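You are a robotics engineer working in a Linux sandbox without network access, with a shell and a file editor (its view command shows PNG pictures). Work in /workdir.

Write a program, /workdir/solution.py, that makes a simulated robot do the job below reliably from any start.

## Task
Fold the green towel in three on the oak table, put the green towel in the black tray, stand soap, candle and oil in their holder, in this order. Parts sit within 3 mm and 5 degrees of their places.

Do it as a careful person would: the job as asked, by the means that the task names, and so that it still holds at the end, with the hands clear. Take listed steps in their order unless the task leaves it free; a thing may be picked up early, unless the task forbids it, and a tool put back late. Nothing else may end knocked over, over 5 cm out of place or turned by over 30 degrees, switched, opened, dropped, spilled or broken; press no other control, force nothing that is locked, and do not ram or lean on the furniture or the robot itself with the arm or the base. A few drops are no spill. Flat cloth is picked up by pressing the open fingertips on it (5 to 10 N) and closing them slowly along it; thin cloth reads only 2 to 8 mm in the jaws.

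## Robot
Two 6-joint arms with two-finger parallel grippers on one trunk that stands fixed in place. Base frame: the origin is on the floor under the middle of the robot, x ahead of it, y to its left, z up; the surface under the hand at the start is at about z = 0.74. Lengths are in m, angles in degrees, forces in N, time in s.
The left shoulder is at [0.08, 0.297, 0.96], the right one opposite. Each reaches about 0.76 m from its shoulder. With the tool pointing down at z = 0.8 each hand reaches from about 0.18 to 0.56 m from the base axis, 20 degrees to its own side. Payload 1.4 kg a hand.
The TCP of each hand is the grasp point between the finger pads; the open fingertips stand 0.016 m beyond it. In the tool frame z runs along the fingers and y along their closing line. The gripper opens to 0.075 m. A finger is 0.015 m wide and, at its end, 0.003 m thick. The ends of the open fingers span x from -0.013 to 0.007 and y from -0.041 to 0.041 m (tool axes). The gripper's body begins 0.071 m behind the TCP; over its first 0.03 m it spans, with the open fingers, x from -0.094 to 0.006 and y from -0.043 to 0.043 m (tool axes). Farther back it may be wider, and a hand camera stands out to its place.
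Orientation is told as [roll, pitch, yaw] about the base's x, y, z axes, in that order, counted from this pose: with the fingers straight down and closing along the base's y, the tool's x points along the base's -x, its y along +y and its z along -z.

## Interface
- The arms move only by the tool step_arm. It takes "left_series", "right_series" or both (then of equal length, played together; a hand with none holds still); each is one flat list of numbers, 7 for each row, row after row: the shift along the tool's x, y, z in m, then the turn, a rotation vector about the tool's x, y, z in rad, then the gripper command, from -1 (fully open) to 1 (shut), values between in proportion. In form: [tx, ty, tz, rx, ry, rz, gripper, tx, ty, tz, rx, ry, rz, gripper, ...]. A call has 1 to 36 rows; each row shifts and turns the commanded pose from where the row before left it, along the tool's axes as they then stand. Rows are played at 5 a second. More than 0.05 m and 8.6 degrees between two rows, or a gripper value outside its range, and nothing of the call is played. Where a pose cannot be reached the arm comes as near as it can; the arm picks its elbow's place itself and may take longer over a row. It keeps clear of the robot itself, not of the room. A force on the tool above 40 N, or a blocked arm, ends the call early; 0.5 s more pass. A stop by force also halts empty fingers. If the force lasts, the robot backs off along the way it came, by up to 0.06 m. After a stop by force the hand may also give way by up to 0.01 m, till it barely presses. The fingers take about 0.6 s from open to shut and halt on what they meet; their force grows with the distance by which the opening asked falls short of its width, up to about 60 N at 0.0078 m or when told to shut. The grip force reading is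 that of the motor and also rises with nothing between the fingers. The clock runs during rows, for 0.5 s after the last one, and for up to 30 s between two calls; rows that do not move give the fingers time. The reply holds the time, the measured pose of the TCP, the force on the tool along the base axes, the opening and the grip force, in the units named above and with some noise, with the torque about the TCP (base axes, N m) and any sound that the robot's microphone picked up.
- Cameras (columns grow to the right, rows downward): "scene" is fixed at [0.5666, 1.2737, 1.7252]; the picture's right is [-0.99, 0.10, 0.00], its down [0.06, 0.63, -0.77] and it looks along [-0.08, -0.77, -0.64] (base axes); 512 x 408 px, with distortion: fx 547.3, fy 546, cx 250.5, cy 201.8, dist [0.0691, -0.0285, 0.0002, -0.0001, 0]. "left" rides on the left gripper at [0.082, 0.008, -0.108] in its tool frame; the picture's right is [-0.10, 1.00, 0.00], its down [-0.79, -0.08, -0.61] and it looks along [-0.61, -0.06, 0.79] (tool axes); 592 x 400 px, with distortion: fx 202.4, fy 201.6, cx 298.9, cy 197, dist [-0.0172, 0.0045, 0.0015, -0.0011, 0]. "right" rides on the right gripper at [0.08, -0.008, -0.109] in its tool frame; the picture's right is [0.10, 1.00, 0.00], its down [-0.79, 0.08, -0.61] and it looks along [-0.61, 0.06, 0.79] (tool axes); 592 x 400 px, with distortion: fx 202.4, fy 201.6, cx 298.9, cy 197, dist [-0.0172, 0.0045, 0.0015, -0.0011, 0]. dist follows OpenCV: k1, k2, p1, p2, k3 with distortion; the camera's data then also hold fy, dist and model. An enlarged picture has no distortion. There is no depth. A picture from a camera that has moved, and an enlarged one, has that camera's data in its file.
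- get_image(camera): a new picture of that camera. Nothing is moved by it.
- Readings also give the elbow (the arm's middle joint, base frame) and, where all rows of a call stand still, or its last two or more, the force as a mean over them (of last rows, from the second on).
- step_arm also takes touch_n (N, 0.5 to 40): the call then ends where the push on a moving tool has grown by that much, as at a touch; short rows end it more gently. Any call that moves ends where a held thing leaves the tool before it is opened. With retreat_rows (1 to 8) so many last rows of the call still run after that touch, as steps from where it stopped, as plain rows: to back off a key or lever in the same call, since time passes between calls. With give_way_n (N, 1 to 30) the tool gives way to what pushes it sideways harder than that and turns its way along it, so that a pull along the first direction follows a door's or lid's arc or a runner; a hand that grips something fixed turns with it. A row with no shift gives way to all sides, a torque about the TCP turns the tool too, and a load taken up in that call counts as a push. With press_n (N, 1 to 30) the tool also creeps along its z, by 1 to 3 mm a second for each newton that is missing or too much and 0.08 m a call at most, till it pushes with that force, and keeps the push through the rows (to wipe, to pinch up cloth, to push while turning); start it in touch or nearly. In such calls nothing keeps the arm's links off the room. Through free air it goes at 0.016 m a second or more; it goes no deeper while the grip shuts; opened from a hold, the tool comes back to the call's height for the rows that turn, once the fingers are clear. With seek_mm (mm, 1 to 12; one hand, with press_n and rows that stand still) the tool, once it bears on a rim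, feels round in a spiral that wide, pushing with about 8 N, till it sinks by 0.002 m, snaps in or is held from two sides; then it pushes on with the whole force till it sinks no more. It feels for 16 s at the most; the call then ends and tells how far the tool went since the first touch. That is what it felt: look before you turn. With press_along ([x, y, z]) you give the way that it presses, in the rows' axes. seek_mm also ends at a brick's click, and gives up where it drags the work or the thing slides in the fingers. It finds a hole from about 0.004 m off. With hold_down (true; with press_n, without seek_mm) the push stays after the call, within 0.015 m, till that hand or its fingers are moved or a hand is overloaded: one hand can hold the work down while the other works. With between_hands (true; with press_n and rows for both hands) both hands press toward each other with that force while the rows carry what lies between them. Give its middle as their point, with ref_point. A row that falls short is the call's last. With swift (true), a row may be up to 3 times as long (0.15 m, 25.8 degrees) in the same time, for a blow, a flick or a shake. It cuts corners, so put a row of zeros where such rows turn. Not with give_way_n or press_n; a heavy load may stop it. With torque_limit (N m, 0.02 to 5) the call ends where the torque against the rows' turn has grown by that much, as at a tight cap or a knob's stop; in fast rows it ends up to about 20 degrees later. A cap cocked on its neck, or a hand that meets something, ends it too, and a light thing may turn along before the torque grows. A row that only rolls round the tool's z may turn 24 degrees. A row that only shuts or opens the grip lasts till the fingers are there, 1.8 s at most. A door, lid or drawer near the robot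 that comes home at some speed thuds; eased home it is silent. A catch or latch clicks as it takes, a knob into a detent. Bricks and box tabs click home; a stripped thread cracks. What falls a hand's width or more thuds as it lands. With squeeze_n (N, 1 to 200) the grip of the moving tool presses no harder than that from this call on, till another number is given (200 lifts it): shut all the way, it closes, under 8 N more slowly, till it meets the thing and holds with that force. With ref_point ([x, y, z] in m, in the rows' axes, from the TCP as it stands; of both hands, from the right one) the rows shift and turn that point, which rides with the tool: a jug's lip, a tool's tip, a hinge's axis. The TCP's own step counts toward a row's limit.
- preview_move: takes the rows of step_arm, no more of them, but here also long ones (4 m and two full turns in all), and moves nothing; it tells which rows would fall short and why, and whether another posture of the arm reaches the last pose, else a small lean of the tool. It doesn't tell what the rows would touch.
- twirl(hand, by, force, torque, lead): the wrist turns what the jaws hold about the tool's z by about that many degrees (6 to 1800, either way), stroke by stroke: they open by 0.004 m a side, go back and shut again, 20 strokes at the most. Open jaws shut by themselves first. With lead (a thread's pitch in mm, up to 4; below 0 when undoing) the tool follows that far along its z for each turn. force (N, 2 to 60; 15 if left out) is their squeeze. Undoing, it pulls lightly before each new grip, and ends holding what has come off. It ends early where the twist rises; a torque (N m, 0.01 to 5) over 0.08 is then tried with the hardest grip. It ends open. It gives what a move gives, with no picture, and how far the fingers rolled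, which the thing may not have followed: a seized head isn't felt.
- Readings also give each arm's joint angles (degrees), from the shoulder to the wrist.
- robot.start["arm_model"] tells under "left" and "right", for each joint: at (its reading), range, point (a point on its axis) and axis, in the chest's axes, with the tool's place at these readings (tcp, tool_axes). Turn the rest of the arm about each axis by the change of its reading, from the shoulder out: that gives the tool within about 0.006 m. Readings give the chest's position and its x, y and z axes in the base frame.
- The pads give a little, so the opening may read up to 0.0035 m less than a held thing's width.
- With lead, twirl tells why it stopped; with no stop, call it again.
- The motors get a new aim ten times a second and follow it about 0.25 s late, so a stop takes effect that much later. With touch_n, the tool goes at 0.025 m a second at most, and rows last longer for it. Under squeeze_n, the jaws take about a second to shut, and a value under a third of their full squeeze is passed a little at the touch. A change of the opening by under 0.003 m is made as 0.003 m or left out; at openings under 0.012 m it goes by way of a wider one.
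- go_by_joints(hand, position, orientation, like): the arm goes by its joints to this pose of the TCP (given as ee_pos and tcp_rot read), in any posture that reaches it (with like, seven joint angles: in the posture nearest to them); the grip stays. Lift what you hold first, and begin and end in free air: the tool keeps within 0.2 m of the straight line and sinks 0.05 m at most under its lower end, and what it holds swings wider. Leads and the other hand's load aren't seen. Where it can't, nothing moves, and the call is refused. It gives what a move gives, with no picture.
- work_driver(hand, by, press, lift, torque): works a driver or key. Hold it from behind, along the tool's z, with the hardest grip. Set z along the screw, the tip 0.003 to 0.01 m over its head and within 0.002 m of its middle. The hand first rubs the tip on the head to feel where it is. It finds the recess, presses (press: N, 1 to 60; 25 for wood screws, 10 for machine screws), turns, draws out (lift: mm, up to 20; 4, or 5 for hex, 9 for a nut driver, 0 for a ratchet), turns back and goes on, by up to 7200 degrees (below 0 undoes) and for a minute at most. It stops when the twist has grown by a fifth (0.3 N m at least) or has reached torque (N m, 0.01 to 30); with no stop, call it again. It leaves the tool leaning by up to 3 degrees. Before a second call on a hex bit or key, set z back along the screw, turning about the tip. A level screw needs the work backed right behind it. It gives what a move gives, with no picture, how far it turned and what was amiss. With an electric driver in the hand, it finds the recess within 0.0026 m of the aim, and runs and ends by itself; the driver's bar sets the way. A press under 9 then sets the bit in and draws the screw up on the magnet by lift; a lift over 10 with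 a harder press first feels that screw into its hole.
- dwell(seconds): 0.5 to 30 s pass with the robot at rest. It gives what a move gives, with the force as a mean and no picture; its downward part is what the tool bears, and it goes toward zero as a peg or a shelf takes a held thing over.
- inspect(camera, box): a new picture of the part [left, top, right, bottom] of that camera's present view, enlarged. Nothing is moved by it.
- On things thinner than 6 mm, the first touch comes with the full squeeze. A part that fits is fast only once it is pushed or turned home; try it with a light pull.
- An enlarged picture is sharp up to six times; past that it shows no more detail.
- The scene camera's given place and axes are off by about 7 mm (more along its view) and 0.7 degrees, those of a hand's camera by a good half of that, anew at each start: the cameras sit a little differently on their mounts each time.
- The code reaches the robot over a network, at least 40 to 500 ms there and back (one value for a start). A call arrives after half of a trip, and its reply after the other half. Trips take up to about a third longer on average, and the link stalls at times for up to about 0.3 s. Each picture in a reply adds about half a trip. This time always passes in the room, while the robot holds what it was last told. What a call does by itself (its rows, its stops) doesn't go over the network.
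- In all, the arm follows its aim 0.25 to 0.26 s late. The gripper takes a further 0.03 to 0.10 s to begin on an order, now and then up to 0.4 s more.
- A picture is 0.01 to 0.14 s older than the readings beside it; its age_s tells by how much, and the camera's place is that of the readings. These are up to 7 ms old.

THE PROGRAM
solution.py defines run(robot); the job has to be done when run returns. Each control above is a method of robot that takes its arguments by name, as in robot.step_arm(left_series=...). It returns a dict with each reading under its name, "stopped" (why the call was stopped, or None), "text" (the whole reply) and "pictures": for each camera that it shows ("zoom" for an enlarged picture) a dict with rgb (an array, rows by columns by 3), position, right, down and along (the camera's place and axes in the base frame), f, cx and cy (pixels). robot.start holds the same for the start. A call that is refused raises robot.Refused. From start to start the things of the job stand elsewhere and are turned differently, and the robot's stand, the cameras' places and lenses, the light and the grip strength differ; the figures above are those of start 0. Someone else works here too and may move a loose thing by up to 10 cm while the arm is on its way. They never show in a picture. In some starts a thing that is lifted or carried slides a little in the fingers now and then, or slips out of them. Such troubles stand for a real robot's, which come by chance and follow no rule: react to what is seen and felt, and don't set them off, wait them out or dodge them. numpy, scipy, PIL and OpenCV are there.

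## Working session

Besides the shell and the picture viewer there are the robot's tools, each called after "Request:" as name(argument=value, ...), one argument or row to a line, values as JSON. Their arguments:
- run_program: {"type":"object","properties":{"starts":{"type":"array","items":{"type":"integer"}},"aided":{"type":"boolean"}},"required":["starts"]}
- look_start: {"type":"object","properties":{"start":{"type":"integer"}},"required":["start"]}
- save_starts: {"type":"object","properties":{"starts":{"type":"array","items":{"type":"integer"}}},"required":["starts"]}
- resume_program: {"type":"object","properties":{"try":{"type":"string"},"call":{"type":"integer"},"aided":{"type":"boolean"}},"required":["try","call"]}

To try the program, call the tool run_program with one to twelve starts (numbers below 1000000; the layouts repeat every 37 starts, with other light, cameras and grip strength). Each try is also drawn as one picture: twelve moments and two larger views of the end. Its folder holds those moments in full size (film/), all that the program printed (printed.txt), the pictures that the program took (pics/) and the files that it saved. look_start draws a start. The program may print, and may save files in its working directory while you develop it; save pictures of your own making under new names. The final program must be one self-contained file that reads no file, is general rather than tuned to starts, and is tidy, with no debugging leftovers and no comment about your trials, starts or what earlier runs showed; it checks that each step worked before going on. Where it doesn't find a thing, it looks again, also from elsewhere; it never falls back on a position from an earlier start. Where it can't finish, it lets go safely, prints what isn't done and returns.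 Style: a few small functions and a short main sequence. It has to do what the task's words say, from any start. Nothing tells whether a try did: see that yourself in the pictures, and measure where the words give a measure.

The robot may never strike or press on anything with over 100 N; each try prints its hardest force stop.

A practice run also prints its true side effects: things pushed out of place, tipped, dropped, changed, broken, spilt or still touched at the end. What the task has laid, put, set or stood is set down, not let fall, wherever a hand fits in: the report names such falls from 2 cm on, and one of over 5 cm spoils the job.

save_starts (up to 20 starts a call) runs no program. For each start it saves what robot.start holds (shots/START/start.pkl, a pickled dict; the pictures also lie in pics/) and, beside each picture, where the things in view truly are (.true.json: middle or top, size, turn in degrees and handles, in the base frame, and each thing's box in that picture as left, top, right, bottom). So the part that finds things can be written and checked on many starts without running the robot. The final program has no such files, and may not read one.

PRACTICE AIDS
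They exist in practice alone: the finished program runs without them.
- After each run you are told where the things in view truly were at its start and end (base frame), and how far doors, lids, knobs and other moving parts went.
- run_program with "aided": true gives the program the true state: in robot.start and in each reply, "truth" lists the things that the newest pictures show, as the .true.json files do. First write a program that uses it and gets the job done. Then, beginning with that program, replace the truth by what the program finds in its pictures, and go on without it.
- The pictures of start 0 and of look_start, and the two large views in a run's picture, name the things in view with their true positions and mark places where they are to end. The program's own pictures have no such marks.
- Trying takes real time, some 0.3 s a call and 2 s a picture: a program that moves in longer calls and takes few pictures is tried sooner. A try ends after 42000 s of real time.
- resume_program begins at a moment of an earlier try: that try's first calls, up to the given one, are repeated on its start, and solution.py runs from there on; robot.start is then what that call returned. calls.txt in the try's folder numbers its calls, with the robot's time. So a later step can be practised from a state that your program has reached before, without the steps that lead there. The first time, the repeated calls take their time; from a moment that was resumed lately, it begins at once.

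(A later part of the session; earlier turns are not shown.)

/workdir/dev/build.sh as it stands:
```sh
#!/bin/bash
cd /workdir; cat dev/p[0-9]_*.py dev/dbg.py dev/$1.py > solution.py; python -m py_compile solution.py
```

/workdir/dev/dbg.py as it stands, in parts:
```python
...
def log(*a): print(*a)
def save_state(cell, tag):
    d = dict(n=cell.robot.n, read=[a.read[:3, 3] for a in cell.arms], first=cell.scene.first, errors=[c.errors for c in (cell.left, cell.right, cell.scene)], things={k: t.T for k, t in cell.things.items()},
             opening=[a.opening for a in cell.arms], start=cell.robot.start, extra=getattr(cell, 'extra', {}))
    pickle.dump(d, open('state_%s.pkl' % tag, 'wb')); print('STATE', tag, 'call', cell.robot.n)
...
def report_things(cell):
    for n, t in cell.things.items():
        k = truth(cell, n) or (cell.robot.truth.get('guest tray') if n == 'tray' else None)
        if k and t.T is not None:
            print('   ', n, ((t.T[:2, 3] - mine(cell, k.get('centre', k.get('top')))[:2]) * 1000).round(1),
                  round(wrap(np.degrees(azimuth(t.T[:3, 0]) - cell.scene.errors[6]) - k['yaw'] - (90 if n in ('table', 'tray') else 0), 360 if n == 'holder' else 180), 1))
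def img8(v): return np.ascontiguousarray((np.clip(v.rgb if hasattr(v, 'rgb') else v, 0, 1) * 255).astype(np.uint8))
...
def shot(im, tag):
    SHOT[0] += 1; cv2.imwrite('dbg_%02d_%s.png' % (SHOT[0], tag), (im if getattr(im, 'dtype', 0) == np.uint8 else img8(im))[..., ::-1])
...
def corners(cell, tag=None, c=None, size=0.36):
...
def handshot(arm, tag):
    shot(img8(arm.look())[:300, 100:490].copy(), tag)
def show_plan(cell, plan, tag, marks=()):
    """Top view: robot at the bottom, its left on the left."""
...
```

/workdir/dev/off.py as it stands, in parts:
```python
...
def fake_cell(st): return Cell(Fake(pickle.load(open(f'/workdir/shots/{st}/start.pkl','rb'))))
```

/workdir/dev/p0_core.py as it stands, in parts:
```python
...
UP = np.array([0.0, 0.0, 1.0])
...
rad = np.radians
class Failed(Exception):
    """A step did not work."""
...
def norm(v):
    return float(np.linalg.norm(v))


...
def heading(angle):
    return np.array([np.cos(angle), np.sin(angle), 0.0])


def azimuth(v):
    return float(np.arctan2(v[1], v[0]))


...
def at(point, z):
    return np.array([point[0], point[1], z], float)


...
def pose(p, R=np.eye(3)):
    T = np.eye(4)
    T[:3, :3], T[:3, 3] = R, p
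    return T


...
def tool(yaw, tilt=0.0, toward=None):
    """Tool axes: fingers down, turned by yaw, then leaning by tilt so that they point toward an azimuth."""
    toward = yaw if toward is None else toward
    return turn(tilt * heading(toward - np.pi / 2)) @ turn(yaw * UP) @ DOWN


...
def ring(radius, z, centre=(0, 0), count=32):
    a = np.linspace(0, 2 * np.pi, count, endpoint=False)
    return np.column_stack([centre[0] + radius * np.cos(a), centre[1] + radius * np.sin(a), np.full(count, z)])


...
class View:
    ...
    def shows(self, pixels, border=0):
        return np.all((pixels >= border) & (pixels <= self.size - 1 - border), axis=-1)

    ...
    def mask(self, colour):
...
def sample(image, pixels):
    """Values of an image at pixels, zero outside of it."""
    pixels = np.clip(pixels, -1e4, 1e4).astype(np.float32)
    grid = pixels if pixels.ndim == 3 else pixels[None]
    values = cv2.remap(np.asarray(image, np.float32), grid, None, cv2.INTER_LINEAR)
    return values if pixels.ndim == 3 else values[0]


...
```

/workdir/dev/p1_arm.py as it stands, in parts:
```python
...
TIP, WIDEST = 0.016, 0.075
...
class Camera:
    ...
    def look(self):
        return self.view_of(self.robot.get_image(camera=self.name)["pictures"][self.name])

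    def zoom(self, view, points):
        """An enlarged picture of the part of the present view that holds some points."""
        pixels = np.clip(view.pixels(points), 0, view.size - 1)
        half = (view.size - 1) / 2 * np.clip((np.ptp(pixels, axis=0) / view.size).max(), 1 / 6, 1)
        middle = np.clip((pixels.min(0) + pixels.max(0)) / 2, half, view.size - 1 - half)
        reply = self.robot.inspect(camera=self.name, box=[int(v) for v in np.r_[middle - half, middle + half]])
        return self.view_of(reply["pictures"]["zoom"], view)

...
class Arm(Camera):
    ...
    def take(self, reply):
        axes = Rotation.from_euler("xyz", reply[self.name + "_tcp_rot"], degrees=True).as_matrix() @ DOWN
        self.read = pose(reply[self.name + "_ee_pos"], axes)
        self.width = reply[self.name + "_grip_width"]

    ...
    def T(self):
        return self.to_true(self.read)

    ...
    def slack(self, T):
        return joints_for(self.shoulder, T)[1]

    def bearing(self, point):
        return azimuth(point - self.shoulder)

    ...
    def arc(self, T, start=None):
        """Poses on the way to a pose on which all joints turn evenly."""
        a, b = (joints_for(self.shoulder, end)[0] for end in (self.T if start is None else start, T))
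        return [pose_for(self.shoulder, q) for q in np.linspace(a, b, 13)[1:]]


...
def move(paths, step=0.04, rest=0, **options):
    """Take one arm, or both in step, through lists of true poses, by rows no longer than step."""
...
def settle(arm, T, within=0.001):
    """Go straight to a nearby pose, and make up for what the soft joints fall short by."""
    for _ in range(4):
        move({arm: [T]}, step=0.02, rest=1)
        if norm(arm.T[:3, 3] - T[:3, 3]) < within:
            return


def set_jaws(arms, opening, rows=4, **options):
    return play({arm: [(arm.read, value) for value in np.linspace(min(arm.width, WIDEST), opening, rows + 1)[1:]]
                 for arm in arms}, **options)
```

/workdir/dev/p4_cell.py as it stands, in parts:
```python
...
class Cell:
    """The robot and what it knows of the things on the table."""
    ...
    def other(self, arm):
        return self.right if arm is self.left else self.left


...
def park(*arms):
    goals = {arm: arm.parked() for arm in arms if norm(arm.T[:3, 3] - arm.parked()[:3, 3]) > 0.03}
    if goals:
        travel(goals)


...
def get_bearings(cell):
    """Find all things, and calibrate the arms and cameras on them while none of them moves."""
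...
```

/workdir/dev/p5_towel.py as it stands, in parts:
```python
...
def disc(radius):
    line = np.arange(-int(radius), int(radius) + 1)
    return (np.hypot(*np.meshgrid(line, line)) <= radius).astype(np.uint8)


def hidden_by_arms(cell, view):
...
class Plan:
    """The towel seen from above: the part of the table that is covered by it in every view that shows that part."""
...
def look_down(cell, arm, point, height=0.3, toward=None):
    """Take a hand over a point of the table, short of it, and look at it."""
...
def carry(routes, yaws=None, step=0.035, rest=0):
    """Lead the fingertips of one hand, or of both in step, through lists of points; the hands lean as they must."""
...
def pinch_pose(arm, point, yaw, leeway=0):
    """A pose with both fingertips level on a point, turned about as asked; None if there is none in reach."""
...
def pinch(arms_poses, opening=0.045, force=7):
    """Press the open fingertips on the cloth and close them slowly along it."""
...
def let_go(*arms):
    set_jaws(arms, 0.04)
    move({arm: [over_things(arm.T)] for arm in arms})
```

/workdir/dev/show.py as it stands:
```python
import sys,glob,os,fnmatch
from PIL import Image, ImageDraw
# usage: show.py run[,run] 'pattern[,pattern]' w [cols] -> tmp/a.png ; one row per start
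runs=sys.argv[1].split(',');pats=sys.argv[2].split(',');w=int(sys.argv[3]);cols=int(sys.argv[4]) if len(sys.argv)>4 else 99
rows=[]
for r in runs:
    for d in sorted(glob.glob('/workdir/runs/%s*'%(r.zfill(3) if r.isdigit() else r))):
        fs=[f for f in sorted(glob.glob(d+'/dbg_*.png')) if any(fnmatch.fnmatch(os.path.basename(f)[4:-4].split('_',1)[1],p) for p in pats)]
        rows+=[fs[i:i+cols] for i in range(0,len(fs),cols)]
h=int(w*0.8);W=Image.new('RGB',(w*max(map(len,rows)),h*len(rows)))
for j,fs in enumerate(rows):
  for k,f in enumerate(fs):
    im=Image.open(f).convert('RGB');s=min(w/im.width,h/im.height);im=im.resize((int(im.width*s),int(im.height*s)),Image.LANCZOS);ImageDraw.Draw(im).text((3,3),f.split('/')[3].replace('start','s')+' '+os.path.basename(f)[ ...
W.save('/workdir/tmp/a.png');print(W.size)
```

```bash
cd /workdir && for s in 12 19 24 26 3 16; do echo "=== $s"; sed -n '/STATE cal/,$p' runs/014_start$s/log.txt | grep -v '^  #' | cut -c1-170 | grep -v '^ ' | tr '\n' ';' | sed 's/span \([0-9.]*\) pull/\1:/g'; echo; grep -E 'press_n|stopped|left the' runs/014_start$s/log.txt | cut -c1-200; done; python dev/show.py 14 'heap,trail0,trail,stretch,flaps,hang2,fold1' 270
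```

```text
=== 12
STATE cal call 55;corridor -0.26368763174826315 0.22491995609609688;TOWEL hang [[0.379, 0.063, 0.826], [0.503, 0.051, 0.893], [0.454, 0.058, 1.354], [0.427, 0.021, 1.195]] 0.09 1.37;far [0.418 0.046 0.744] chord 0.33343649210548043;far [0.42  0.046 0.744] chord 0.390029124879745;far [0.452 0.016 0.744] chord 0.4295033628900695;TOWEL None [[0.36, -0.002, 0.744], [0.518, -0.048, 0.743], [0.416, -0.406, 0.9], [0.402, -0.267, 0.744]] 0.31 0.917;span 0.41851068220882315;0.400: 1.5;0.414: 1.6;0.428: 1.2;0.441: 1.6;0.454: 1.5;0.466: 1.9;0.474: 3.6;0.479: 4.4;0.485: 5.8;0.489: 8.3;0.493: 9.4;0.497: 11.5;TOWEL stretch [[0.318, 0.18, 0.918], [0.35, 0.162, 1.078], [0.304, -0.323, 1.095], [0.322, -0.118, 1.005]] 0.19 1.124;tip [ 0.536 -0.16   0.744] 0.32 0.26;tip [0.416 0.204 0.744] 0.182 0.31;tip [ 0.684 -0.18   0.744] 0.35 0.4;TOWEL None [[0.424, 0.204, 0.746], [0.579, 0.196, 0.744], [0.543, -0.16, 0.743], [0.567, -0.143, 0.743]] 0.43 0.812;TOWEL hang2 [[0.441, 0.097, 0.906], [0.415, 0.095, 1.034], [0.325, -0.135, 1.097], [0.375, -0.135, 0.87]] 0.2 1.112;TOWEL None [[0.59, 0.141, 0.743], [0.577, 0.131, 0.872], [0.548, -0.127, 0.931], [0.552, -0.089, 0.743]] 0.21 0.941;TOWEL fold1 [[0.58, 0.138, 0.747], [0.477, 0.132, 0.762], [0.433, -0.129, 0.744], [0.526, -0.084, 0.743]] 0.29 0.795;
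  #62 t=109/167 R16 [ 0.583 -0.151  0.762] w5.7 F[ 5 -1 10] {'press_n': 7}  
  #77 t=140/313 L16 [ 0.456 -0.015  0.765] w6.3 F[-3  1  9] {'press_n': 7}  
  #101 t=190/509 R16 [ 0.556 -0.161  0.758] w5.4 F[-3  1  9] {'press_n': 7}  
=== 19
STATE cal call 57;corridor -0.19356771965103728 0.26514909122194924;TOWEL hang [[0.442, 0.078, 1.38], [0.475, 0.062, 1.105], [0.498, 0.019, 0.818], [0.359, 0.018, 0.947]] 0.1 1.38;far [0.422 0.006 0.744] chord 0.30883977255043066;far [0.42  0.004 0.744] chord 0.3499347909824811;far [ 0.456 -0.036  0.744] chord 0.38011405975960244;TOWEL None [[0.448, -0.372, 0.887], [0.42, -0.198, 0.757], [0.422, -0.064, 0.744], [0.419, -0.059, 0.743]] 0.32 0.91;span 0.36038117131731373;0.336: 1.5;0.349: 1.1;0.361: 1.4;0.372: 2.0;0.382: 2.7;0.390: 3.6;0.396: 5.5;0.401: 6.8;0.407: 8.4;0.411: 9.9;0.415: 12.2;TOWEL stretch [[0.327, -0.216, 1.106], [0.271, -0.208, 0.864], [0.333, 0.182, 0.954], [0.28, 0.158, 1.052]] 0.14 1.135;tip [ 0.686 -0.182  0.744] 0.34 0.27;tip [0.578 0.236 0.744] 0.103 0.36;TOWEL None [[0.689, -0.182, 0.745], [0.406, -0.243, 0.772], [0.481, 0.239, 0.746], [0.565, 0.191, 0.748]] 0.66 0.794;TOWEL hang2 [[0.335, -0.125, 1.304], [0.231, -0.115, 1.042], [0.356, 0.017, 1.099], [0.338, 0.068, 1.201]] 0.16 1.304;TOWEL None [[0.58, -0.126, 0.931], [0.432, -0.199, 0.749], [0.599, 0.088, 0.756], [0.579, 0.126, 0.862]] 0.27 0.943;TOWEL fold1 [[0.453, -0.14, 0.794], [0.432, -0.198, 0.75], [0.61, 0.165, 0.75], [0.437, 0.177, 0.748]] 0.38 0.794;
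  #64 t=114/173 R16 [0.436 0.086 0.765] w6.2 F[2 2 8] {'press_n': 7}  
  #79 t=148/320 L16 [ 0.457 -0.078  0.766] w6.5 F[ 3 -3  9] {'press_n': 7}  
  #102 t=190/471 R16 [ 0.692 -0.18   0.764] w4.0 F[ 0  0 10] {'press_n': 7}  
=== 24
STATE cal call 57;corridor -0.21741624178477031 0.36056911976377115;TOWEL hang [[0.403, 0.066, 1.382], [0.437, 0.079, 1.101], [0.469, 0.071, 0.831], [0.456, 0.026, 0.954]] 0.1 1.382;far [0.408 0.002 0.744] chord 0.30575786551631556;far [0.404 0.002 0.744] chord 0.3485861759001709;far [ 0.444 -0.012  0.744] chord 0.401380812215159;far [ 0.486 -0.058  0.744] chord 0.425869238513729;TOWEL None [[0.444, -0.437, 0.905], [0.414, -0.264, 0.771], [0.486, -0.052, 0.743], [0.379, -0.17, 0.743]] 0.38 0.928;span 0.40409140152153283;0.379: 0.9;0.393: 1.8;0.408: 1.6;0.419: 1.1;0.434: 1.4;0.448: 1.9;0.459: 1.6;0.472: 1.4;0.483: 2.5;0.492: 3.6;0.501: 4.4;0.509: 4.8;TOWEL stretch [[0.31, -0.291, 1.114], [0.223, -0.167, 0.921], [0.293, 0.218, 1.087], [0.304, 0.037, 0.94]] 0.19 1.129;tip [ 0.672 -0.224  0.744] 0.381 0.37;tip [0.464 0.012 0.744] 0.196 0.38;TOWEL None [[0.6, -0.381, 0.743], [0.407, -0.217, 0.764], [0.594, 0.182, 0.779], [0.466, 0.008, 0.757]] 0.51 0.803;TOWEL hang2 [[0.342, -0.099, 0.811], [0.255, 0.094, 0.878], [0.306, 0.116, 1.271], [0.289, -0.124, 1.294]] 0.11 1.31;TOWEL None [[0.277, -0.063, 0.743], [0.337, 0.116, 0.743], [0.568, 0.14, 0.919], [0.562, -0.11, 0.942]] 0.41 0.951;TOWEL fold1 [[0.277, -0.064, 0.743], [0.334, 0.121, 0.743], [0.434, 0.18, 0.743], [0.398, -0.049, 0.755]] 0.41 0.783;
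  #64 t=105/182 R16 [0.341 0.084 0.757] w4.3 F[-2 -3  9] {'press_n': 7}  
  #81 t=136/321 L16 [ 0.485 -0.086  0.765] w6.3 F[ 2 -2 10] {'press_n': 7}  
  #105 t=178/465 R16 [0.481 0.013 0.759] w5.8 F[-4 -2  9] {'press_n': 7}  
=== 26
STATE cal call 57;corridor -0.21882181081219987 0.2338964701276194;TOWEL hang [[0.41, 0.065, 1.375], [0.431, 0.095, 1.1], [0.454, 0.083, 0.847], [0.425, -0.004, 0.976]] 0.09 1.375;far [ 0.438 -0.02   0.744] chord 0.2871289061591156;far [ 0.436 -0.02   0.744] chord 0.328606209744376;far [ 0.454 -0.022  0.744] chord 0.3931686713364078;far [ 0.456 -0.042  0.744] chord 0.43816195764638627;far [ 0.47  -0.114  0.744] chord 0.4368232078822385;TOWEL None [[0.456, -0.506, 0.912], [0.439, -0.357, 0.758], [0.482, -0.111, 0.747], [0.322, -0.197, 0.759]] 0.38 0.943;span 0.417460407830089;0.395: 0.9;0.408: 1.4;0.421: 2.1;0.435: 1.5;0.448: 1.9;0.460: 1.8;0.473: 2.5;0.485: 2.3;0.498: 2.5;0.509: 3.1;0.518: 3.3;0.528: 3.5;TOWEL stretch [[0.318, -0.306, 1.114], [0.303, -0.096, 1.091], [0.297, 0.21, 1.103], [0.268, 0.006, 0.949]] 0.22 1.13;tip [ 0.432 -0.014  0.744] 0.234 0.33;tip [ 0.66  -0.298  0.744] 0.45 0.39;TOWEL None [[0.582, -0.406, 0.763], [0.614, -0.129, 0.757], [0.595, 0.159, 0.793], [0.442, -0.017, 0.75]] 0.43 0.796;Traceback (most recent call last):;<run_path>.Failed: a move was stopped: stopped in row 3 (right hand): the held thing left the tool; the commanded pose is now the measured one;
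  #64 t=99/160 R16 [0.386 0.067 0.762] w2.6 F[-2  0  9] {'press_n': 7}  
  #83 t=131/299 L16 [ 0.479 -0.144  0.765] w4.3 F[ 0  0 10] {'press_n': 7}  
  #107 t=174/456 R16 [ 0.458 -0.009  0.762] w1.0 F[ 2  1 10] {'press_n': 7}  
  #108 t=176/461 L21 [0.577 0.139 0.873] w4.1 F[ 2 -1  0] R21 [ 0.444 -0.027  0.834] w0.2 F[0 1 0]  stopped in row 3 (right hand): the held thing left the tool; the commanded pose is now the measured 
    raise Failed("a move was stopped: " + stopped)
<run_path>.Failed: a move was stopped: stopped in row 3 (right hand): the held thing left the tool; the commanded pose is now the measured one
=== 3
STATE cal call 55;corridor -0.3135759061488808 0.15148868517380154;TOWEL hang [[0.393, 0.086, 1.386], [0.427, 0.037, 1.202], [0.434, 0.043, 1.046], [0.398, 0.099, 1.226]] 0.11 1.386;far [ 0.438 -0.149  0.744] chord 0.2202749326956052;far [ 0.438 -0.149  0.744] chord 0.24696330739792013;far [ 0.416 -0.171  0.744] chord 0.28547640589437623;far [ 0.44  -0.253  0.744] chord 0.2756699821498368;Traceback (most recent call last):;ValueError: max() iterable argument is empty;
  #62 t=109/187 R16 [0.414 0.047 0.774] w17.7 F[0 1 4] {'press_n': 7} stopped in row 10 (right hand): the held thing left the tool; the commanded pose is now the measured one 
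=== 16
STATE cal call 55;corridor -0.28987279782762304 0.22108884188293132;TOWEL hang [[0.394, 0.065, 1.383], [0.462, 0.061, 1.107], [0.438, 0.098, 0.839], [0.467, 0.025, 0.97]] 0.11 1.383;far [0.48  0.03  0.744] chord 0.33064606488173304;far [0.48  0.03  0.744] chord 0.3766071217214349;far [ 0.502 -0.002  0.744] chord 0.41647416970343654;TOWEL None [[0.424, -0.367, 0.913], [0.439, -0.242, 0.748], [0.491, -0.002, 0.743], [0.441, -0.126, 0.743]] 0.36 0.939;span 0.39883673631793876;0.378: 0.5;0.393: 0.9;0.408: 1.7;0.423: 1.5;0.437: 2.2;0.452: 1.5;0.466: 2.0;0.479: 2.2;0.491: 2.6;0.502: 3.0;0.513: 3.2;0.523: 4.5;TOWEL stretch [[0.298, -0.299, 1.121], [0.271, -0.088, 1.05], [0.283, 0.215, 1.081], [0.273, 0.018, 0.947]] 0.19 1.133;tip [ 0.46  -0.002  0.744] 0.206 0.33;tip [ 0.458 -0.134  0.744] 0.315 0.36;tip [ 0.654 -0.352  0.744] 0.503 0.39;tip [ 0.578 -0.308  0.744] 0.456 0.39;TOWEL None [[0.559, -0.382, 0.748], [0.553, -0.124, 0.752], [0.584, 0.171, 0.768], [0.447, -0.006, 0.747]] 0.43 0.798;TOWEL hang2 [[0.345, -0.167, 1.02], [0.329, -0.079, 1.293], [0.297, 0.12, 1.274], [0.236, -0.042, 1.153]] 0.19 1.304;TOWEL None [[0.556, -0.119, 0.753], [0.572, -0.066, 0.917], [0.549, 0.146, 0.91], [0.513, -0.041, 0.804]] 0.2 0.941;TOWEL fold1 [[0.547, -0.124, 0.752], [0.471, -0.08, 0.779], [0.426, 0.155, 0.743], [0.497, -0.047, 0.743]] 0.25 0.825;
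  #62 t=119/184 R16 [0.299 0.008 0.759] w2.7 F[-2 -3 10] {'press_n': 7}  
  #77 t=152/325 L16 [ 0.49  -0.03   0.762] w8.2 F[ 3 -2  9] {'press_n': 7}  
  #101 t=199/501 R16 [ 0.457 -0.158  0.764] w4.3 F[-2 -2  9] {'press_n': 7}  
(1890, 1296)
```

View /workdir/tmp/a.png

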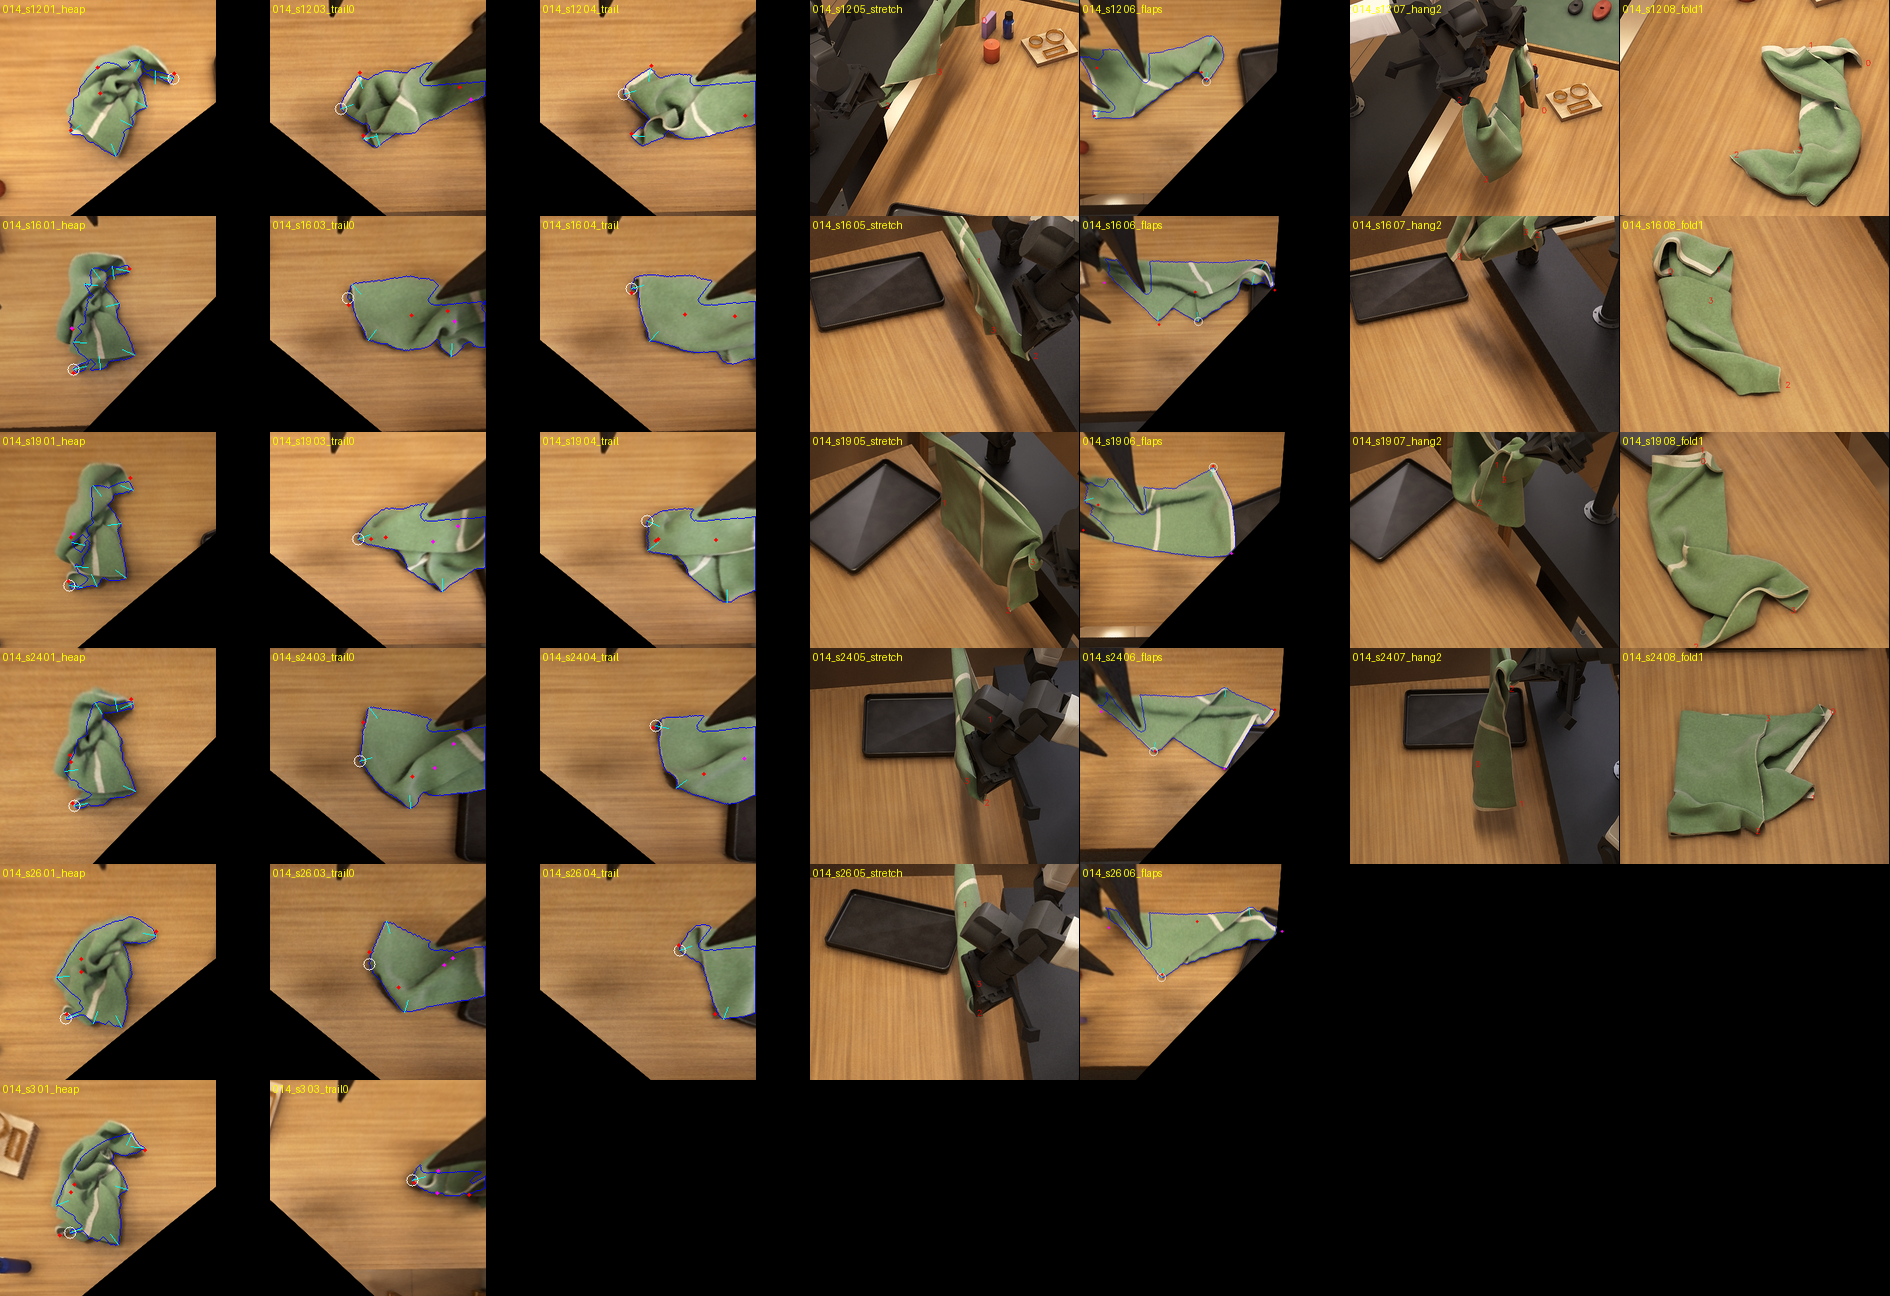

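```bash
cd /workdir && python -c "import mujoco" 2>&1 | tail -1; python - <<'E'
from PIL import Image
import glob
fs=sorted(glob.glob('/workdir/runs/014_*/dbg_02_hang.png'))
W=Image.new('RGB',(1536,816))
for i,f in enumerate(fs): W.paste(Image.open(f),(512*(i%3),408*(i//3)))
W.save('/workdir/tmp/a.png')
E
```

```text
(no output)
```

View /workdir/tmp/a.png

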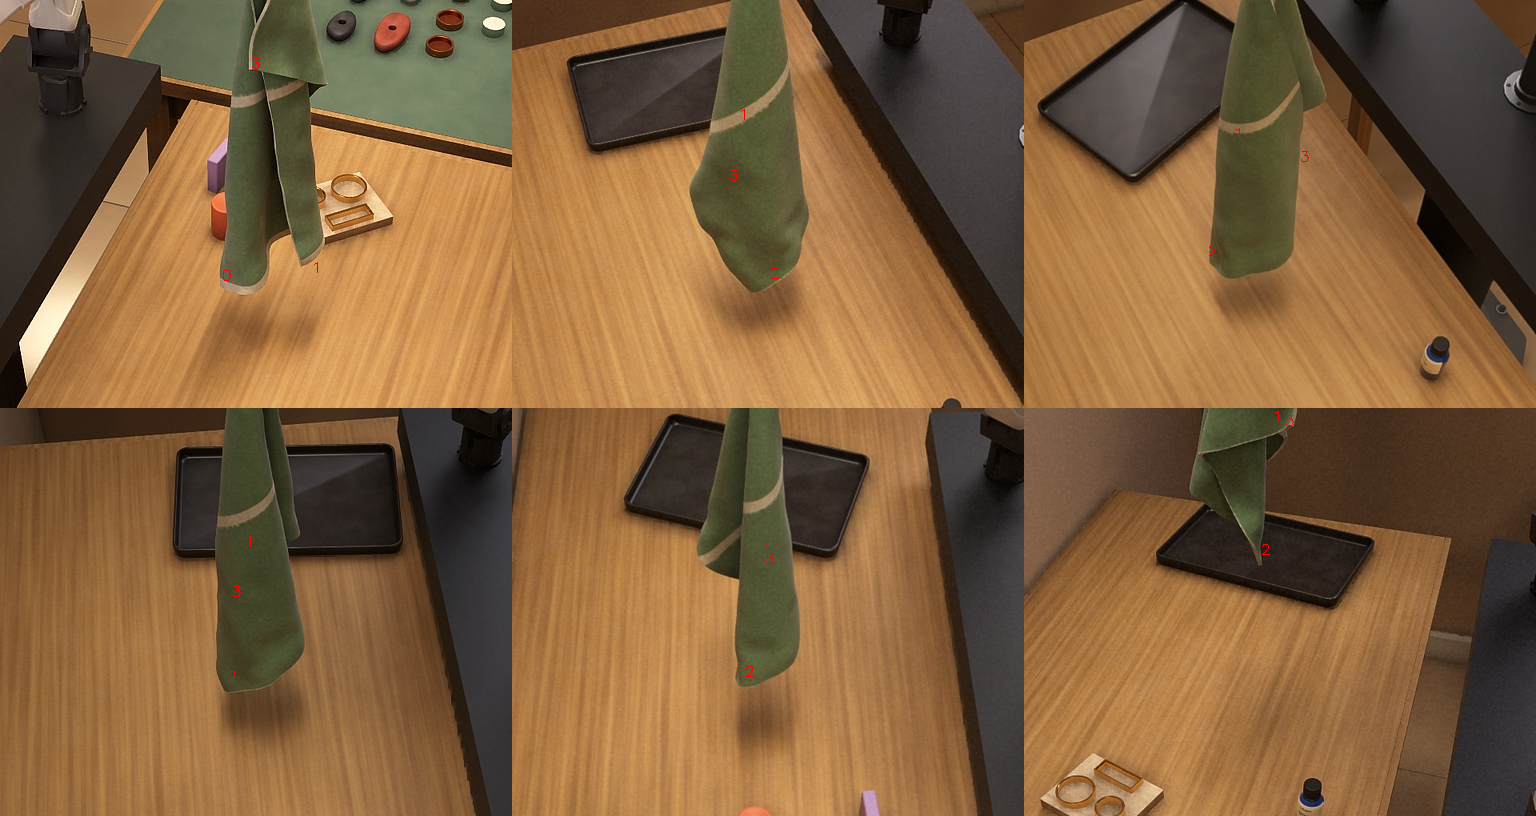

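```bash
cd /workdir && python -c "import mujoco; print(mujoco.__version__)"; nproc; free -g | head -2
```

```text
3.10.0
2
               total        used        free      shared  buff/cache   available
Mem:               3           0           3           0           0           3
```

```bash
cd /workdir
cat > dev/t11.py <<'E'
exec(open('/workdir/dev/off.py').read())
c=fake_cell(0);L,R=c.arms
for p in ([0.40,0,0.95],[0.46,0,0.95],[0.40,-0.08,0.95],[0.40,0.08,0.95]):
  print(p)
  for tilt in (70,80,90,100,110):
    for flip in (0,1):
        ok=[az for az in range(-180,90,5) if L.slack(pose(p,tool(rad(az)+flip*np.pi,rad(tilt),rad(az)))@pose(-TIP*UP))>=6]
        print('  tilt',tilt,'cam up' if flip else 'cam down',ok[:1],ok[-1:],len(ok), [a for a,b in zip(ok,ok[1:]) if b-a>5])
E
python dev/t11.py
```

```text
[0.4, 0, 0.95]
  tilt 70 cam down [-115] [30] 30 []
  tilt 70 cam up [-115] [30] 7 [-100]
  tilt 80 cam down [-110] [25] 28 []
  tilt 80 cam up [-110] [30] 4 [-105]
  tilt 90 cam down [-95] [15] 23 []
  tilt 90 cam up [] [] 0 []
  tilt 100 cam down [] [] 0 []
  tilt 100 cam up [] [] 0 []
  tilt 110 cam down [] [] 0 []
  tilt 110 cam up [] [] 0 []
[0.46, 0, 0.95]
  tilt 70 cam down [-105] [35] 29 []
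  tilt 70 cam up [-110] [35] 6 [-100]
  tilt 80 cam down [-105] [30] 28 []
  tilt 80 cam up [-105] [35] 3 [-105]
  tilt 90 cam down [-95] [20] 24 []
  tilt 90 cam up [] [] 0 []
  tilt 100 cam down [] [] 0 []
  tilt 100 cam up [] [] 0 []
  tilt 110 cam down [] [] 0 []
  tilt 110 cam up [] [] 0 []
[0.4, -0.08, 0.95]
  tilt 70 cam down [-120] [20] 29 []
  tilt 70 cam up [-120] [25] 6 [-110]
  tilt 80 cam down [-115] [20] 28 []
  tilt 80 cam up [-120] [20] 3 [-115]
  tilt 90 cam down [-105] [10] 24 []
  tilt 90 cam up [] [] 0 []
  tilt 100 cam down [] [] 0 []
  tilt 100 cam up [] [] 0 []
  tilt 110 cam down [] [] 0 []
  tilt 110 cam up [] [] 0 []
[0.4, 0.08, 0.95]
  tilt 70 cam down [-105] [40] 30 []
  tilt 70 cam up [-105] [40] 8 [-90]
  tilt 80 cam down [-100] [35] 20 [-55]
  tilt 80 cam up [-100] [35] 4 [-95]
  tilt 90 cam down [-85] [20] 10 [-65]
  tilt 90 cam up [] [] 0 []
  tilt 100 cam down [] [] 0 []
  tilt 100 cam up [] [] 0 []
  tilt 110 cam down [] [] 0 []
  tilt 110 cam up [] [] 0 []
```

```bash
cd /workdir && cat >> dev/p5_towel.py <<'E'


# ---------------------------------------------------------------- opening the towel

HANG = np.array([0.43, 0.0, 1.48])
LOW_END = 0.93


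def level_pose(arm, point, toward):
    """The pose with the TCP at a point and the fingers toward an azimuth, as nearly level as the arm allows."""
    poses = (pose(point, tool(toward, tilt)) for tilt in rad(range(90, 40, -2)))
    return next((T for T in poses if arm.slack(T) > 8), None)


def hanging_cloth(cell, views, top):
    """The points of the space under a hand that look green in at least two views, and otherwise in none."""
    line = np.arange(-0.14, 0.141, 0.004)
    space = np.stack(np.meshgrid(top[0] + line, top[1] + line, np.arange(LOW_END - 0.08, top[2] - 0.1, 0.004), indexing="ij"), -1)
    votes = np.zeros(space.shape[:3])
    for view in views:
        pixels = view.pixels(space.reshape(len(line), -1, 3))
        green = sample(cv2.dilate(view.mask("towel").astype(np.uint8), disc(1)), pixels) > 0.3
        shown = view.shows(pixels, 1) & (sample(hidden_by_arms(cell, view), pixels) < 0.5)
        votes += (shown * np.where(green, 1, -10)).reshape(votes.shape)
    labels, count = ndimage.label(votes >= 2, np.ones((3, 3, 3)))
    if not count:
        raise Failed("no towel hangs from the hand")
    return space[labels == np.argmax(np.bincount(labels.ravel())[1:]) + 1]


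def lowest_tip(cell, arm, top):
    """Look at the hanging towel from two sides; returns its lowest tip and where its middle is above that."""
    views = []
    for toward in rad([-35, -80]) * arm.side:
        move({arm: arm.arc(level_pose(arm, at(top, LOW_END + 0.03) - 0.17 * heading(toward), toward))}, rest=1)
        views.append(arm.look())
    points = hanging_cloth(cell, views + [cell.scene.look()], top)
    height = points[:, 2] - points[:, 2].min()
    nearest = points[height < 0.005][0]
    tip = points[(height < 0.016) & (np.linalg.norm(points - nearest, axis=1) < 0.04)].mean(0)
    tip = at(tip, points[:, 2].min())
    for v in views:
        im = img8(v); cv2.circle(im, tuple(v.pixels(tip).astype(int)), 5, (255, 255, 255)); im[v.mask('towel') & (np.indices(im.shape[:2]).sum(0) % 4 == 0)] = (0, 0, 255); shot(im[:330, 90:500].copy(), 'side')
    return tip, points[height < 0.13].mean(0)


def take_lowest(cell, holder):
    """Take the lowest tip of the towel that hangs from one hand with the other; returns the span between them."""
    arm = cell.other(holder)
    arm.opening = WIDEST
    tip, middle = lowest_tip(cell, arm, holder.tip)
    if tip[2] > LOW_END + 0.04:
        carry({holder: [holder.tip + (LOW_END - tip[2]) * UP]}, rest=3)
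        tip, middle = lowest_tip(cell, arm, holder.tip)
    log('lowest', tip, middle - tip); corners(cell)
    grip = tip + 0.016 * UP
    toward = max(arm.bearing(tip) + rad(np.arange(-45, 16, 5)) * arm.side, key=lambda toward: (
        heading(toward) @ (middle - tip) + 0.1 * level_pose(arm, grip, toward)[2, 2]))
    move({arm: arm.arc(level_pose(arm, grip - 0.11 * heading(toward) - 0.01 * UP, toward))})
    move({arm: [level_pose(arm, grip + (0.006 - back) * heading(toward), toward) for back in (0.06, 0.03, 0)]}, step=0.02)
    settle(arm, level_pose(arm, grip + 0.006 * heading(toward), toward), 0.003)
    handshot(arm, 'jaws'); log('toward', np.degrees(toward), 'grip', grip, arm.T[:3, 3])
    set_jaws([arm], 0, 6)
    handshot(arm, 'shut'); corners(cell)
    return norm(arm.T[:3, 3] - holder.tip)
E
cat > dev/x4.py <<'E'
exec_ = None
def tip_pose(arm, tip, inset=0.018):
    return pinch_pose(arm, tip.point + inset * tip.inward, azimuth(tip.inward), 90)
def site_of(cell):
    y0 = cell.tray.points[:, 1].max(); y1 = min(t.points[:, 1].min() for n, t in cell.things.items() if n not in ('table', 'tray'))
    print('corridor', y0, y1)
    return np.clip(0, y0 + 0.17, max(y1 - 0.18, y0 + 0.15)) if y1 - y0 > 0.33 else y1 - 0.18
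def pick_heap(cell):
    L, R = cell.arms
    scene = cell.scene.look(); plan = Plan(cell, [scene], cell.table.T[:3, 3], 0.6); m = plan.grid[plan.mask].mean(0)
    plan = Plan(cell, [cell.scene.zoom(scene, m + ring(0.25, 0)), look_down(cell, R, m)], m, 0.25)
    tip = min((t for t in plan.tips if tip_pose(R, t) is not None), key=lambda t: t.bluntness + 0.5 * (1 + tip_pose(R, t)[2, 2]))
    show_plan(cell, plan, 'heap', [tip.point])
    pinch({R: tip_pose(R, tip)})
    carry({R: [R.tip + 0.06 * UP, at(m, 1.0), at(m, 1.2), HANG]}, {R: R.bearing(HANG)}, rest=2)
def swap(cell, holder):
    arm = cell.other(holder); s = arm.side
    carry({arm: [at(HANG, 1.0) + [0, 0.05 * s, 0], at(HANG, 1.2) + [0, 0.17 * s, 0], at(HANG, 1.4) + [0, 0.07 * s, 0], HANG],
           holder: [at(HANG, 1.42) - [0, 0.05 * s, 0], at(HANG, 1.25) - [0, 0.17 * s, 0], at(HANG, 1.08) - [0, 0.15 * s, 0], at(HANG, 1.02) - [0, 0.1 * s, 0]]}, {a: a.bearing(HANG) for a in cell.arms})
    set_jaws([holder], WIDEST)
    carry({holder: [holder.tip - 0.1 * heading(holder.bearing(holder.tip)) - [0, 0.05 * s, 0]]})
    return arm
def tauten(cell, n=10):
    L, R = cell.arms; pulls = []
    for i in range(n):
        r = cell.robot.step_arm(left_series=[*(L.read[:3, :3].T @ [0, 0.005, 0]), 0, 0, 0, 1] + [0, 0, 0, 0, 0, 0, 1], right_series=[*(R.read[:3, :3].T @ [0, -0.005, 0]), 0, 0, 0, 1] + [0, 0, 0, 0, 0, 0, 1])
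        L.take(r); R.take(r); pulls.append((r['right_ft_force'][1] - r['left_ft_force'][1]) / 2)
        print('span %.3f pull %.1f' % (norm(L.tip - R.tip), pulls[-1]))
        if pulls[-1] > min(pulls) + 3.5: break
    return norm(L.tip - R.tip)
def flaps(cell, span, ys):
    L, R = cell.arms
    a = np.array([0.33, ys + 0.13, 1.1]); b = a - [0, span - 0.05, 0]
    carry({L: [(L.tip + a) / 2 + [0, 0.03, 0], a], R: [(R.tip + b) / 2, b]}, {L: rad(-70), R: rad(60)}, rest=1)
    span = tauten(cell) - 0.015
    corners(cell, 'stretch', [0.33, ys - 0.1, 0.92], 0.4)
    way = [(0.33, 1.08), (0.35, 1.0), (0.45, 0.88), (0.54, 0.82), (0.58, 0.785)]
    carry({L: [[x, a[1], z] for x, z in way], R: [[x, a[1] - span, z] for x, z in way]}, step=0.025)
    let_go(R)
    plan = Plan(cell, [look_down(cell, R, [0.45, ys - 0.03, 0], 0.27)], [0.45, ys - 0.1, 0], 0.35)
    for t in plan.tips: print('tip', t.point, round(norm(t.point - L.tip), 3), round(t.bluntness, 2))
    tip = min(plan.tips, key=lambda t: norm(t.point - (L.tip + [-0.19, -0.16, 0])))
    show_plan(cell, plan, 'flaps', [tip.point]); corners(cell)
    save_state(cell, 'flaps')
    return tip
def lay_flat(cell, tip, ys):
    L, R = cell.arms
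    pinch({R: tip_pose(R, tip)}); handshot(R, 'B')
    w = 0.11
    carry({L: [L.tip + 0.05 * UP, [0.5, ys + w, 1.0], [0.5, ys + w, 1.3]], R: [R.tip + 0.05 * UP, [0.45, ys - w, 1.0], [0.5, ys - w, 1.3]]}, {L: rad(-45), R: rad(45)}, rest=3)
    w = tauten(cell) / 2 - 0.004
    corners(cell, 'hang2', [0.5, ys, 1.0], 0.4)
    way = [(0.6, 1.27), (0.58, 1.2), (0.48, 1.05), (0.36, 0.9), (0.29, 0.8), (0.26, 0.76)]
    carry({a: [[x, ys + a.side * w, z] for x, z in way] for a in cell.arms}, step=0.03)
    let_go(L, R); park(L, R)
    corners(cell, 'flat', [0.5, ys, 0.74], 0.36)
    save_state(cell, 'flat')
def experiment(robot):
    cell = Cell(robot)
    get_bearings(cell); report_things(cell); save_state(cell, 'cal')
    ys = site_of(cell)
    pick_heap(cell); holder = cell.right
    for i in range(5):
        span = take_lowest(cell, holder); print('SPAN', span, cell.other(holder).width)
        if cell.other(holder).width < 0.001: continue
        if span > 0.49: break
        holder = swap(cell, holder)
    lay_flat(cell, flaps(cell, span, ys), ys)
E
dev/build.sh x4
```

```text
(no output)
```

Request:
run_program(
  starts=[12,19,24,26,3,16],
  aided=true,
)

```text
start 12: the program ran to its end; ended at 215 s after 148 calls; force stops 0; side effects: none; picture: runs/015_start12/film.png
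truly, at the start (base frame, m): green towel middle [0.524, -0.047, 0.769], its own corners [[0.459, 0.063, 0.743], [0.543, -0.007, 0.743], [0.587, -0.179, 0.743], [0.603, -0.001, 0.744]], 19% lying open; oak table top [0.535, -0.08, 0.74], turned 90.0 degrees; guest tray top [0.466, -0.406, 0.745], turned -83.0 degrees; stone holder middle [0.476, 0.332, 0.755], turned -138.0 degrees; guest soap middle [0.291, 0.345, 0.77], turned 80.0 degrees; votive candle middle [0.333, 0.243, 0.767], turned -171.0 degrees; bath oil middle [0.349, 0.348, 0.782], turned 150.0 degrees
truly, at the end (base frame, m): green towel middle [0.386, -0.353, 0.766], its own corners [[0.337, -0.188, 0.743], [0.38, -0.209, 0.762], [0.552, -0.36, 0.749], [0.423, -0.366, 0.748]], 27% lying open; oak table top [0.535, -0.08, 0.74], turned 90.0 degrees; stone holder middle [0.476, 0.332, 0.755], turned -138.0 degrees; guest soap middle [0.291, 0.345, 0.77], turned 80.0 degrees; votive candle middle [0.333, 0.243, 0.767], turned -171.0 degrees; bath oil middle [0.349, 0.348, 0.782], turned 150.0 degrees; black tray middle [0.466, -0.406, 0.751], turned -83.0 degrees
EXC

start 19: the program ran to its end; ended at 199 s after 116 calls; force stops 0; side effects: guest towel is still touched; picture: runs/015_start19/film.png
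truly, at the start (base frame, m): green towel middle [0.542, 0.024, 0.771], its own corners [[0.433, 0.098, 0.744], [0.535, 0.091, 0.743], [0.67, -0.049, 0.743], [0.543, 0.086, 0.761]], 18% lying open; oak table top [0.535, 0.02, 0.74], turned 90.0 degrees; guest tray top [0.411, -0.373, 0.745], turned -69.0 degrees; stone holder middle [0.498, 0.36, 0.755], turned 26.0 degrees; guest soap middle [0.306, 0.487, 0.77], turned 32.0 degrees; votive candle middle [0.403, 0.526, 0.767], turned 161.0 degrees; bath oil middle [0.297, 0.278, 0.782], turned 68.0 degrees
truly, at the end (base frame, m): green towel middle [-0.01, 0.614, 0.903], its own corners [[0.049, 0.644, 0.682], [-0.011, 0.545, 0.808], [0.05, 0.552, 0.977], [0.042, 0.613, 0.788]], 10% lying open; oak table top [0.535, 0.02, 0.74], turned 90.0 degrees; guest tray top [0.411, -0.373, 0.745], turned -69.0 degrees; stone holder middle [0.498, 0.36, 0.755], turned 26.0 degrees; guest soap middle [0.306, 0.487, 0.77], turned 32.0 degrees; votive candle middle [0.403, 0.526, 0.767], turned 161.0 degrees; bath oil middle [0.297, 0.278, 0.782], turned 68.0 degrees

start 24: the program ran to its end; ended at 178 s after 118 calls; force stops 0; side effects: none; picture: runs/015_start24/film.png
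truly, at the start (base frame, m): green towel middle [0.46, 0.047, 0.766], its own corners [[0.345, 0.109, 0.748], [0.44, 0.112, 0.743], [0.586, -0.03, 0.743], [0.456, 0.113, 0.747]], 20% lying open; oak table top [0.485, 0.07, 0.74], turned 90.0 degrees; guest tray top [0.352, -0.344, 0.745], turned -95.0 degrees; stone holder middle [0.45, 0.545, 0.755], turned 66.0 degrees; guest soap middle [0.367, 0.377, 0.77], turned -162.0 degrees; votive candle middle [0.289, 0.521, 0.767], turned 123.0 degrees; bath oil middle [0.2, 0.476, 0.782], turned 176.0 degrees; black tray middle [0.352, -0.344, 0.751], turned -95.0 degrees
truly, at the end (base frame, m): green towel middle [0.518, 0.106, 0.763], its own corners [[0.45, 0.003, 0.744], [0.46, 0.169, 0.744], [0.631, 0.107, 0.743], [0.546, 0.237, 0.743]], 20% lying open; oak table top [0.485, 0.07, 0.74], turned 90.0 degrees; guest tray top [0.352, -0.344, 0.745], turned -95.0 degrees; stone holder middle [0.45, 0.545, 0.755], turned 66.0 degrees; guest soap middle [0.367, 0.377, 0.77], turned -162.0 degrees; votive candle middle [0.289, 0.521, 0.767], turned 123.0 degrees; bath oil middle [0.2, 0.476, 0.782], turned 176.0 degrees

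start 26: the program ran to its end; ended at 186 s after 114 calls; force stops 0; side effects: none; picture: runs/015_start26/film.png
truly, at the start (base frame, m): green towel middle [0.476, -0.023, 0.763], its own corners [[0.377, 0.067, 0.749], [0.475, 0.031, 0.744], [0.567, -0.144, 0.743], [0.505, 0.032, 0.743]], 25% lying open; oak table top [0.485, -0.03, 0.74], turned 90.0 degrees; guest tray top [0.454, -0.39, 0.745], turned -109.0 degrees; stone holder middle [0.53, 0.456, 0.755], turned 40.0 degrees; guest soap middle [0.304, 0.257, 0.77], turned 95.0 degrees; votive candle middle [0.456, 0.267, 0.767], turned 12.0 degrees; bath oil middle [0.391, 0.318, 0.782], turned 170.0 degrees; black pebble middle [0.309, 0.831, 0.748], turned -93.0 degrees
truly, at the end (base frame, m): green towel middle [0.455, 0.028, 0.748], its own corners [[0.566, -0.027, 0.743], [0.502, 0.016, 0.743], [0.355, 0.155, 0.757], [0.26, -0.118, 0.743]], 58% lying open; oak table top [0.485, -0.03, 0.74], turned 90.0 degrees; guest tray top [0.454, -0.39, 0.745], turned -109.0 degrees; stone holder middle [0.53, 0.456, 0.755], turned 40.0 degrees; guest soap middle [0.304, 0.257, 0.77], turned 95.0 degrees; votive candle middle [0.456, 0.267, 0.767], turned 12.0 degrees; bath oil middle [0.391, 0.318, 0.782], turned 170.0 degrees

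start 3: the program ran to its end; ended at 148 s after 83 calls; force stops 0; side effects: guest towel is still touched; picture: runs/015_start3/film.png
truly, at the start (base frame, m): green towel middle [0.495, 0.007, 0.765], its own corners [[0.396, 0.096, 0.749], [0.494, 0.068, 0.743], [0.59, -0.105, 0.757], [0.513, 0.061, 0.745]], 22% lying open; oak table top [0.585, -0.03, 0.74], turned 90.0 degrees; guest tray top [0.56, -0.461, 0.745], turned -98.0 degrees; stone holder middle [0.607, 0.215, 0.755], turned 162.0 degrees; guest soap middle [0.36, 0.471, 0.77], turned -100.0 degrees; votive candle middle [0.47, 0.422, 0.767], turned 140.0 degrees; bath oil middle [0.326, 0.18, 0.782], turned 167.0 degrees
truly, at the end (base frame, m): green towel middle [0.447, -0.019, 1.148], its own corners [[0.521, -0.03, 1.092], [0.552, 0.057, 1.086], [0.419, 0.014, 1.265], [0.434, 0.062, 1.106]], 11% lying open; oak table top [0.585, -0.03, 0.74], turned 90.0 degrees; guest tray top [0.56, -0.461, 0.745], turned -98.0 degrees; stone holder middle [0.607, 0.215, 0.755], turned 162.0 degrees; guest soap middle [0.36, 0.471, 0.77], turned -100.0 degrees; votive candle middle [0.47, 0.422, 0.767], turned 140.0 degrees; bath oil middle [0.326, 0.18, 0.782], turned 167.0 degrees
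EXC

start 16: the program ran to its end; ended at 173 s after 92 calls; force stops 0; side effects: guest towel is still touched; picture: runs/015_start16/film.png
truly, at the start (base frame, m): green towel middle [0.402, -0.013, 0.768], its own corners [[0.291, 0.049, 0.747], [0.392, 0.048, 0.742], [0.529, -0.086, 0.743], [0.395, 0.051, 0.764]], 18% lying open; guest tray top [0.415, -0.427, 0.745], turned -93.0 degrees; stone holder middle [0.621, 0.27, 0.755], turned 11.0 degrees; guest soap middle [0.254, 0.446, 0.77], turned -29.0 degrees; votive candle middle [0.433, 0.455, 0.767], turned -173.0 degrees; bath oil middle [0.279, 0.336, 0.782], turned -2.0 degrees
truly, at the end (base frame, m): green towel middle [0.543, -0.064, 0.755], its own corners [[0.553, 0.208, 0.743], [0.484, 0.034, 0.748], [0.507, -0.297, 0.745], [0.415, -0.265, 0.743]], 43% lying open; oak table top [0.485, -0.03, 0.74], turned 90.0 degrees; guest tray top [0.415, -0.427, 0.745], turned -93.0 degrees; stone holder middle [0.621, 0.27, 0.755], turned 11.0 degrees; guest soap middle [0.254, 0.446, 0.77], turned -29.0 degrees; votive candle middle [0.433, 0.455, 0.767], turned -173.0 degrees; bath oil middle [0.279, 0.336, 0.782], turned -2.0 degrees; black tray middle [0.415, -0.427, 0.751], turned -93.0 degrees
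EXC
```

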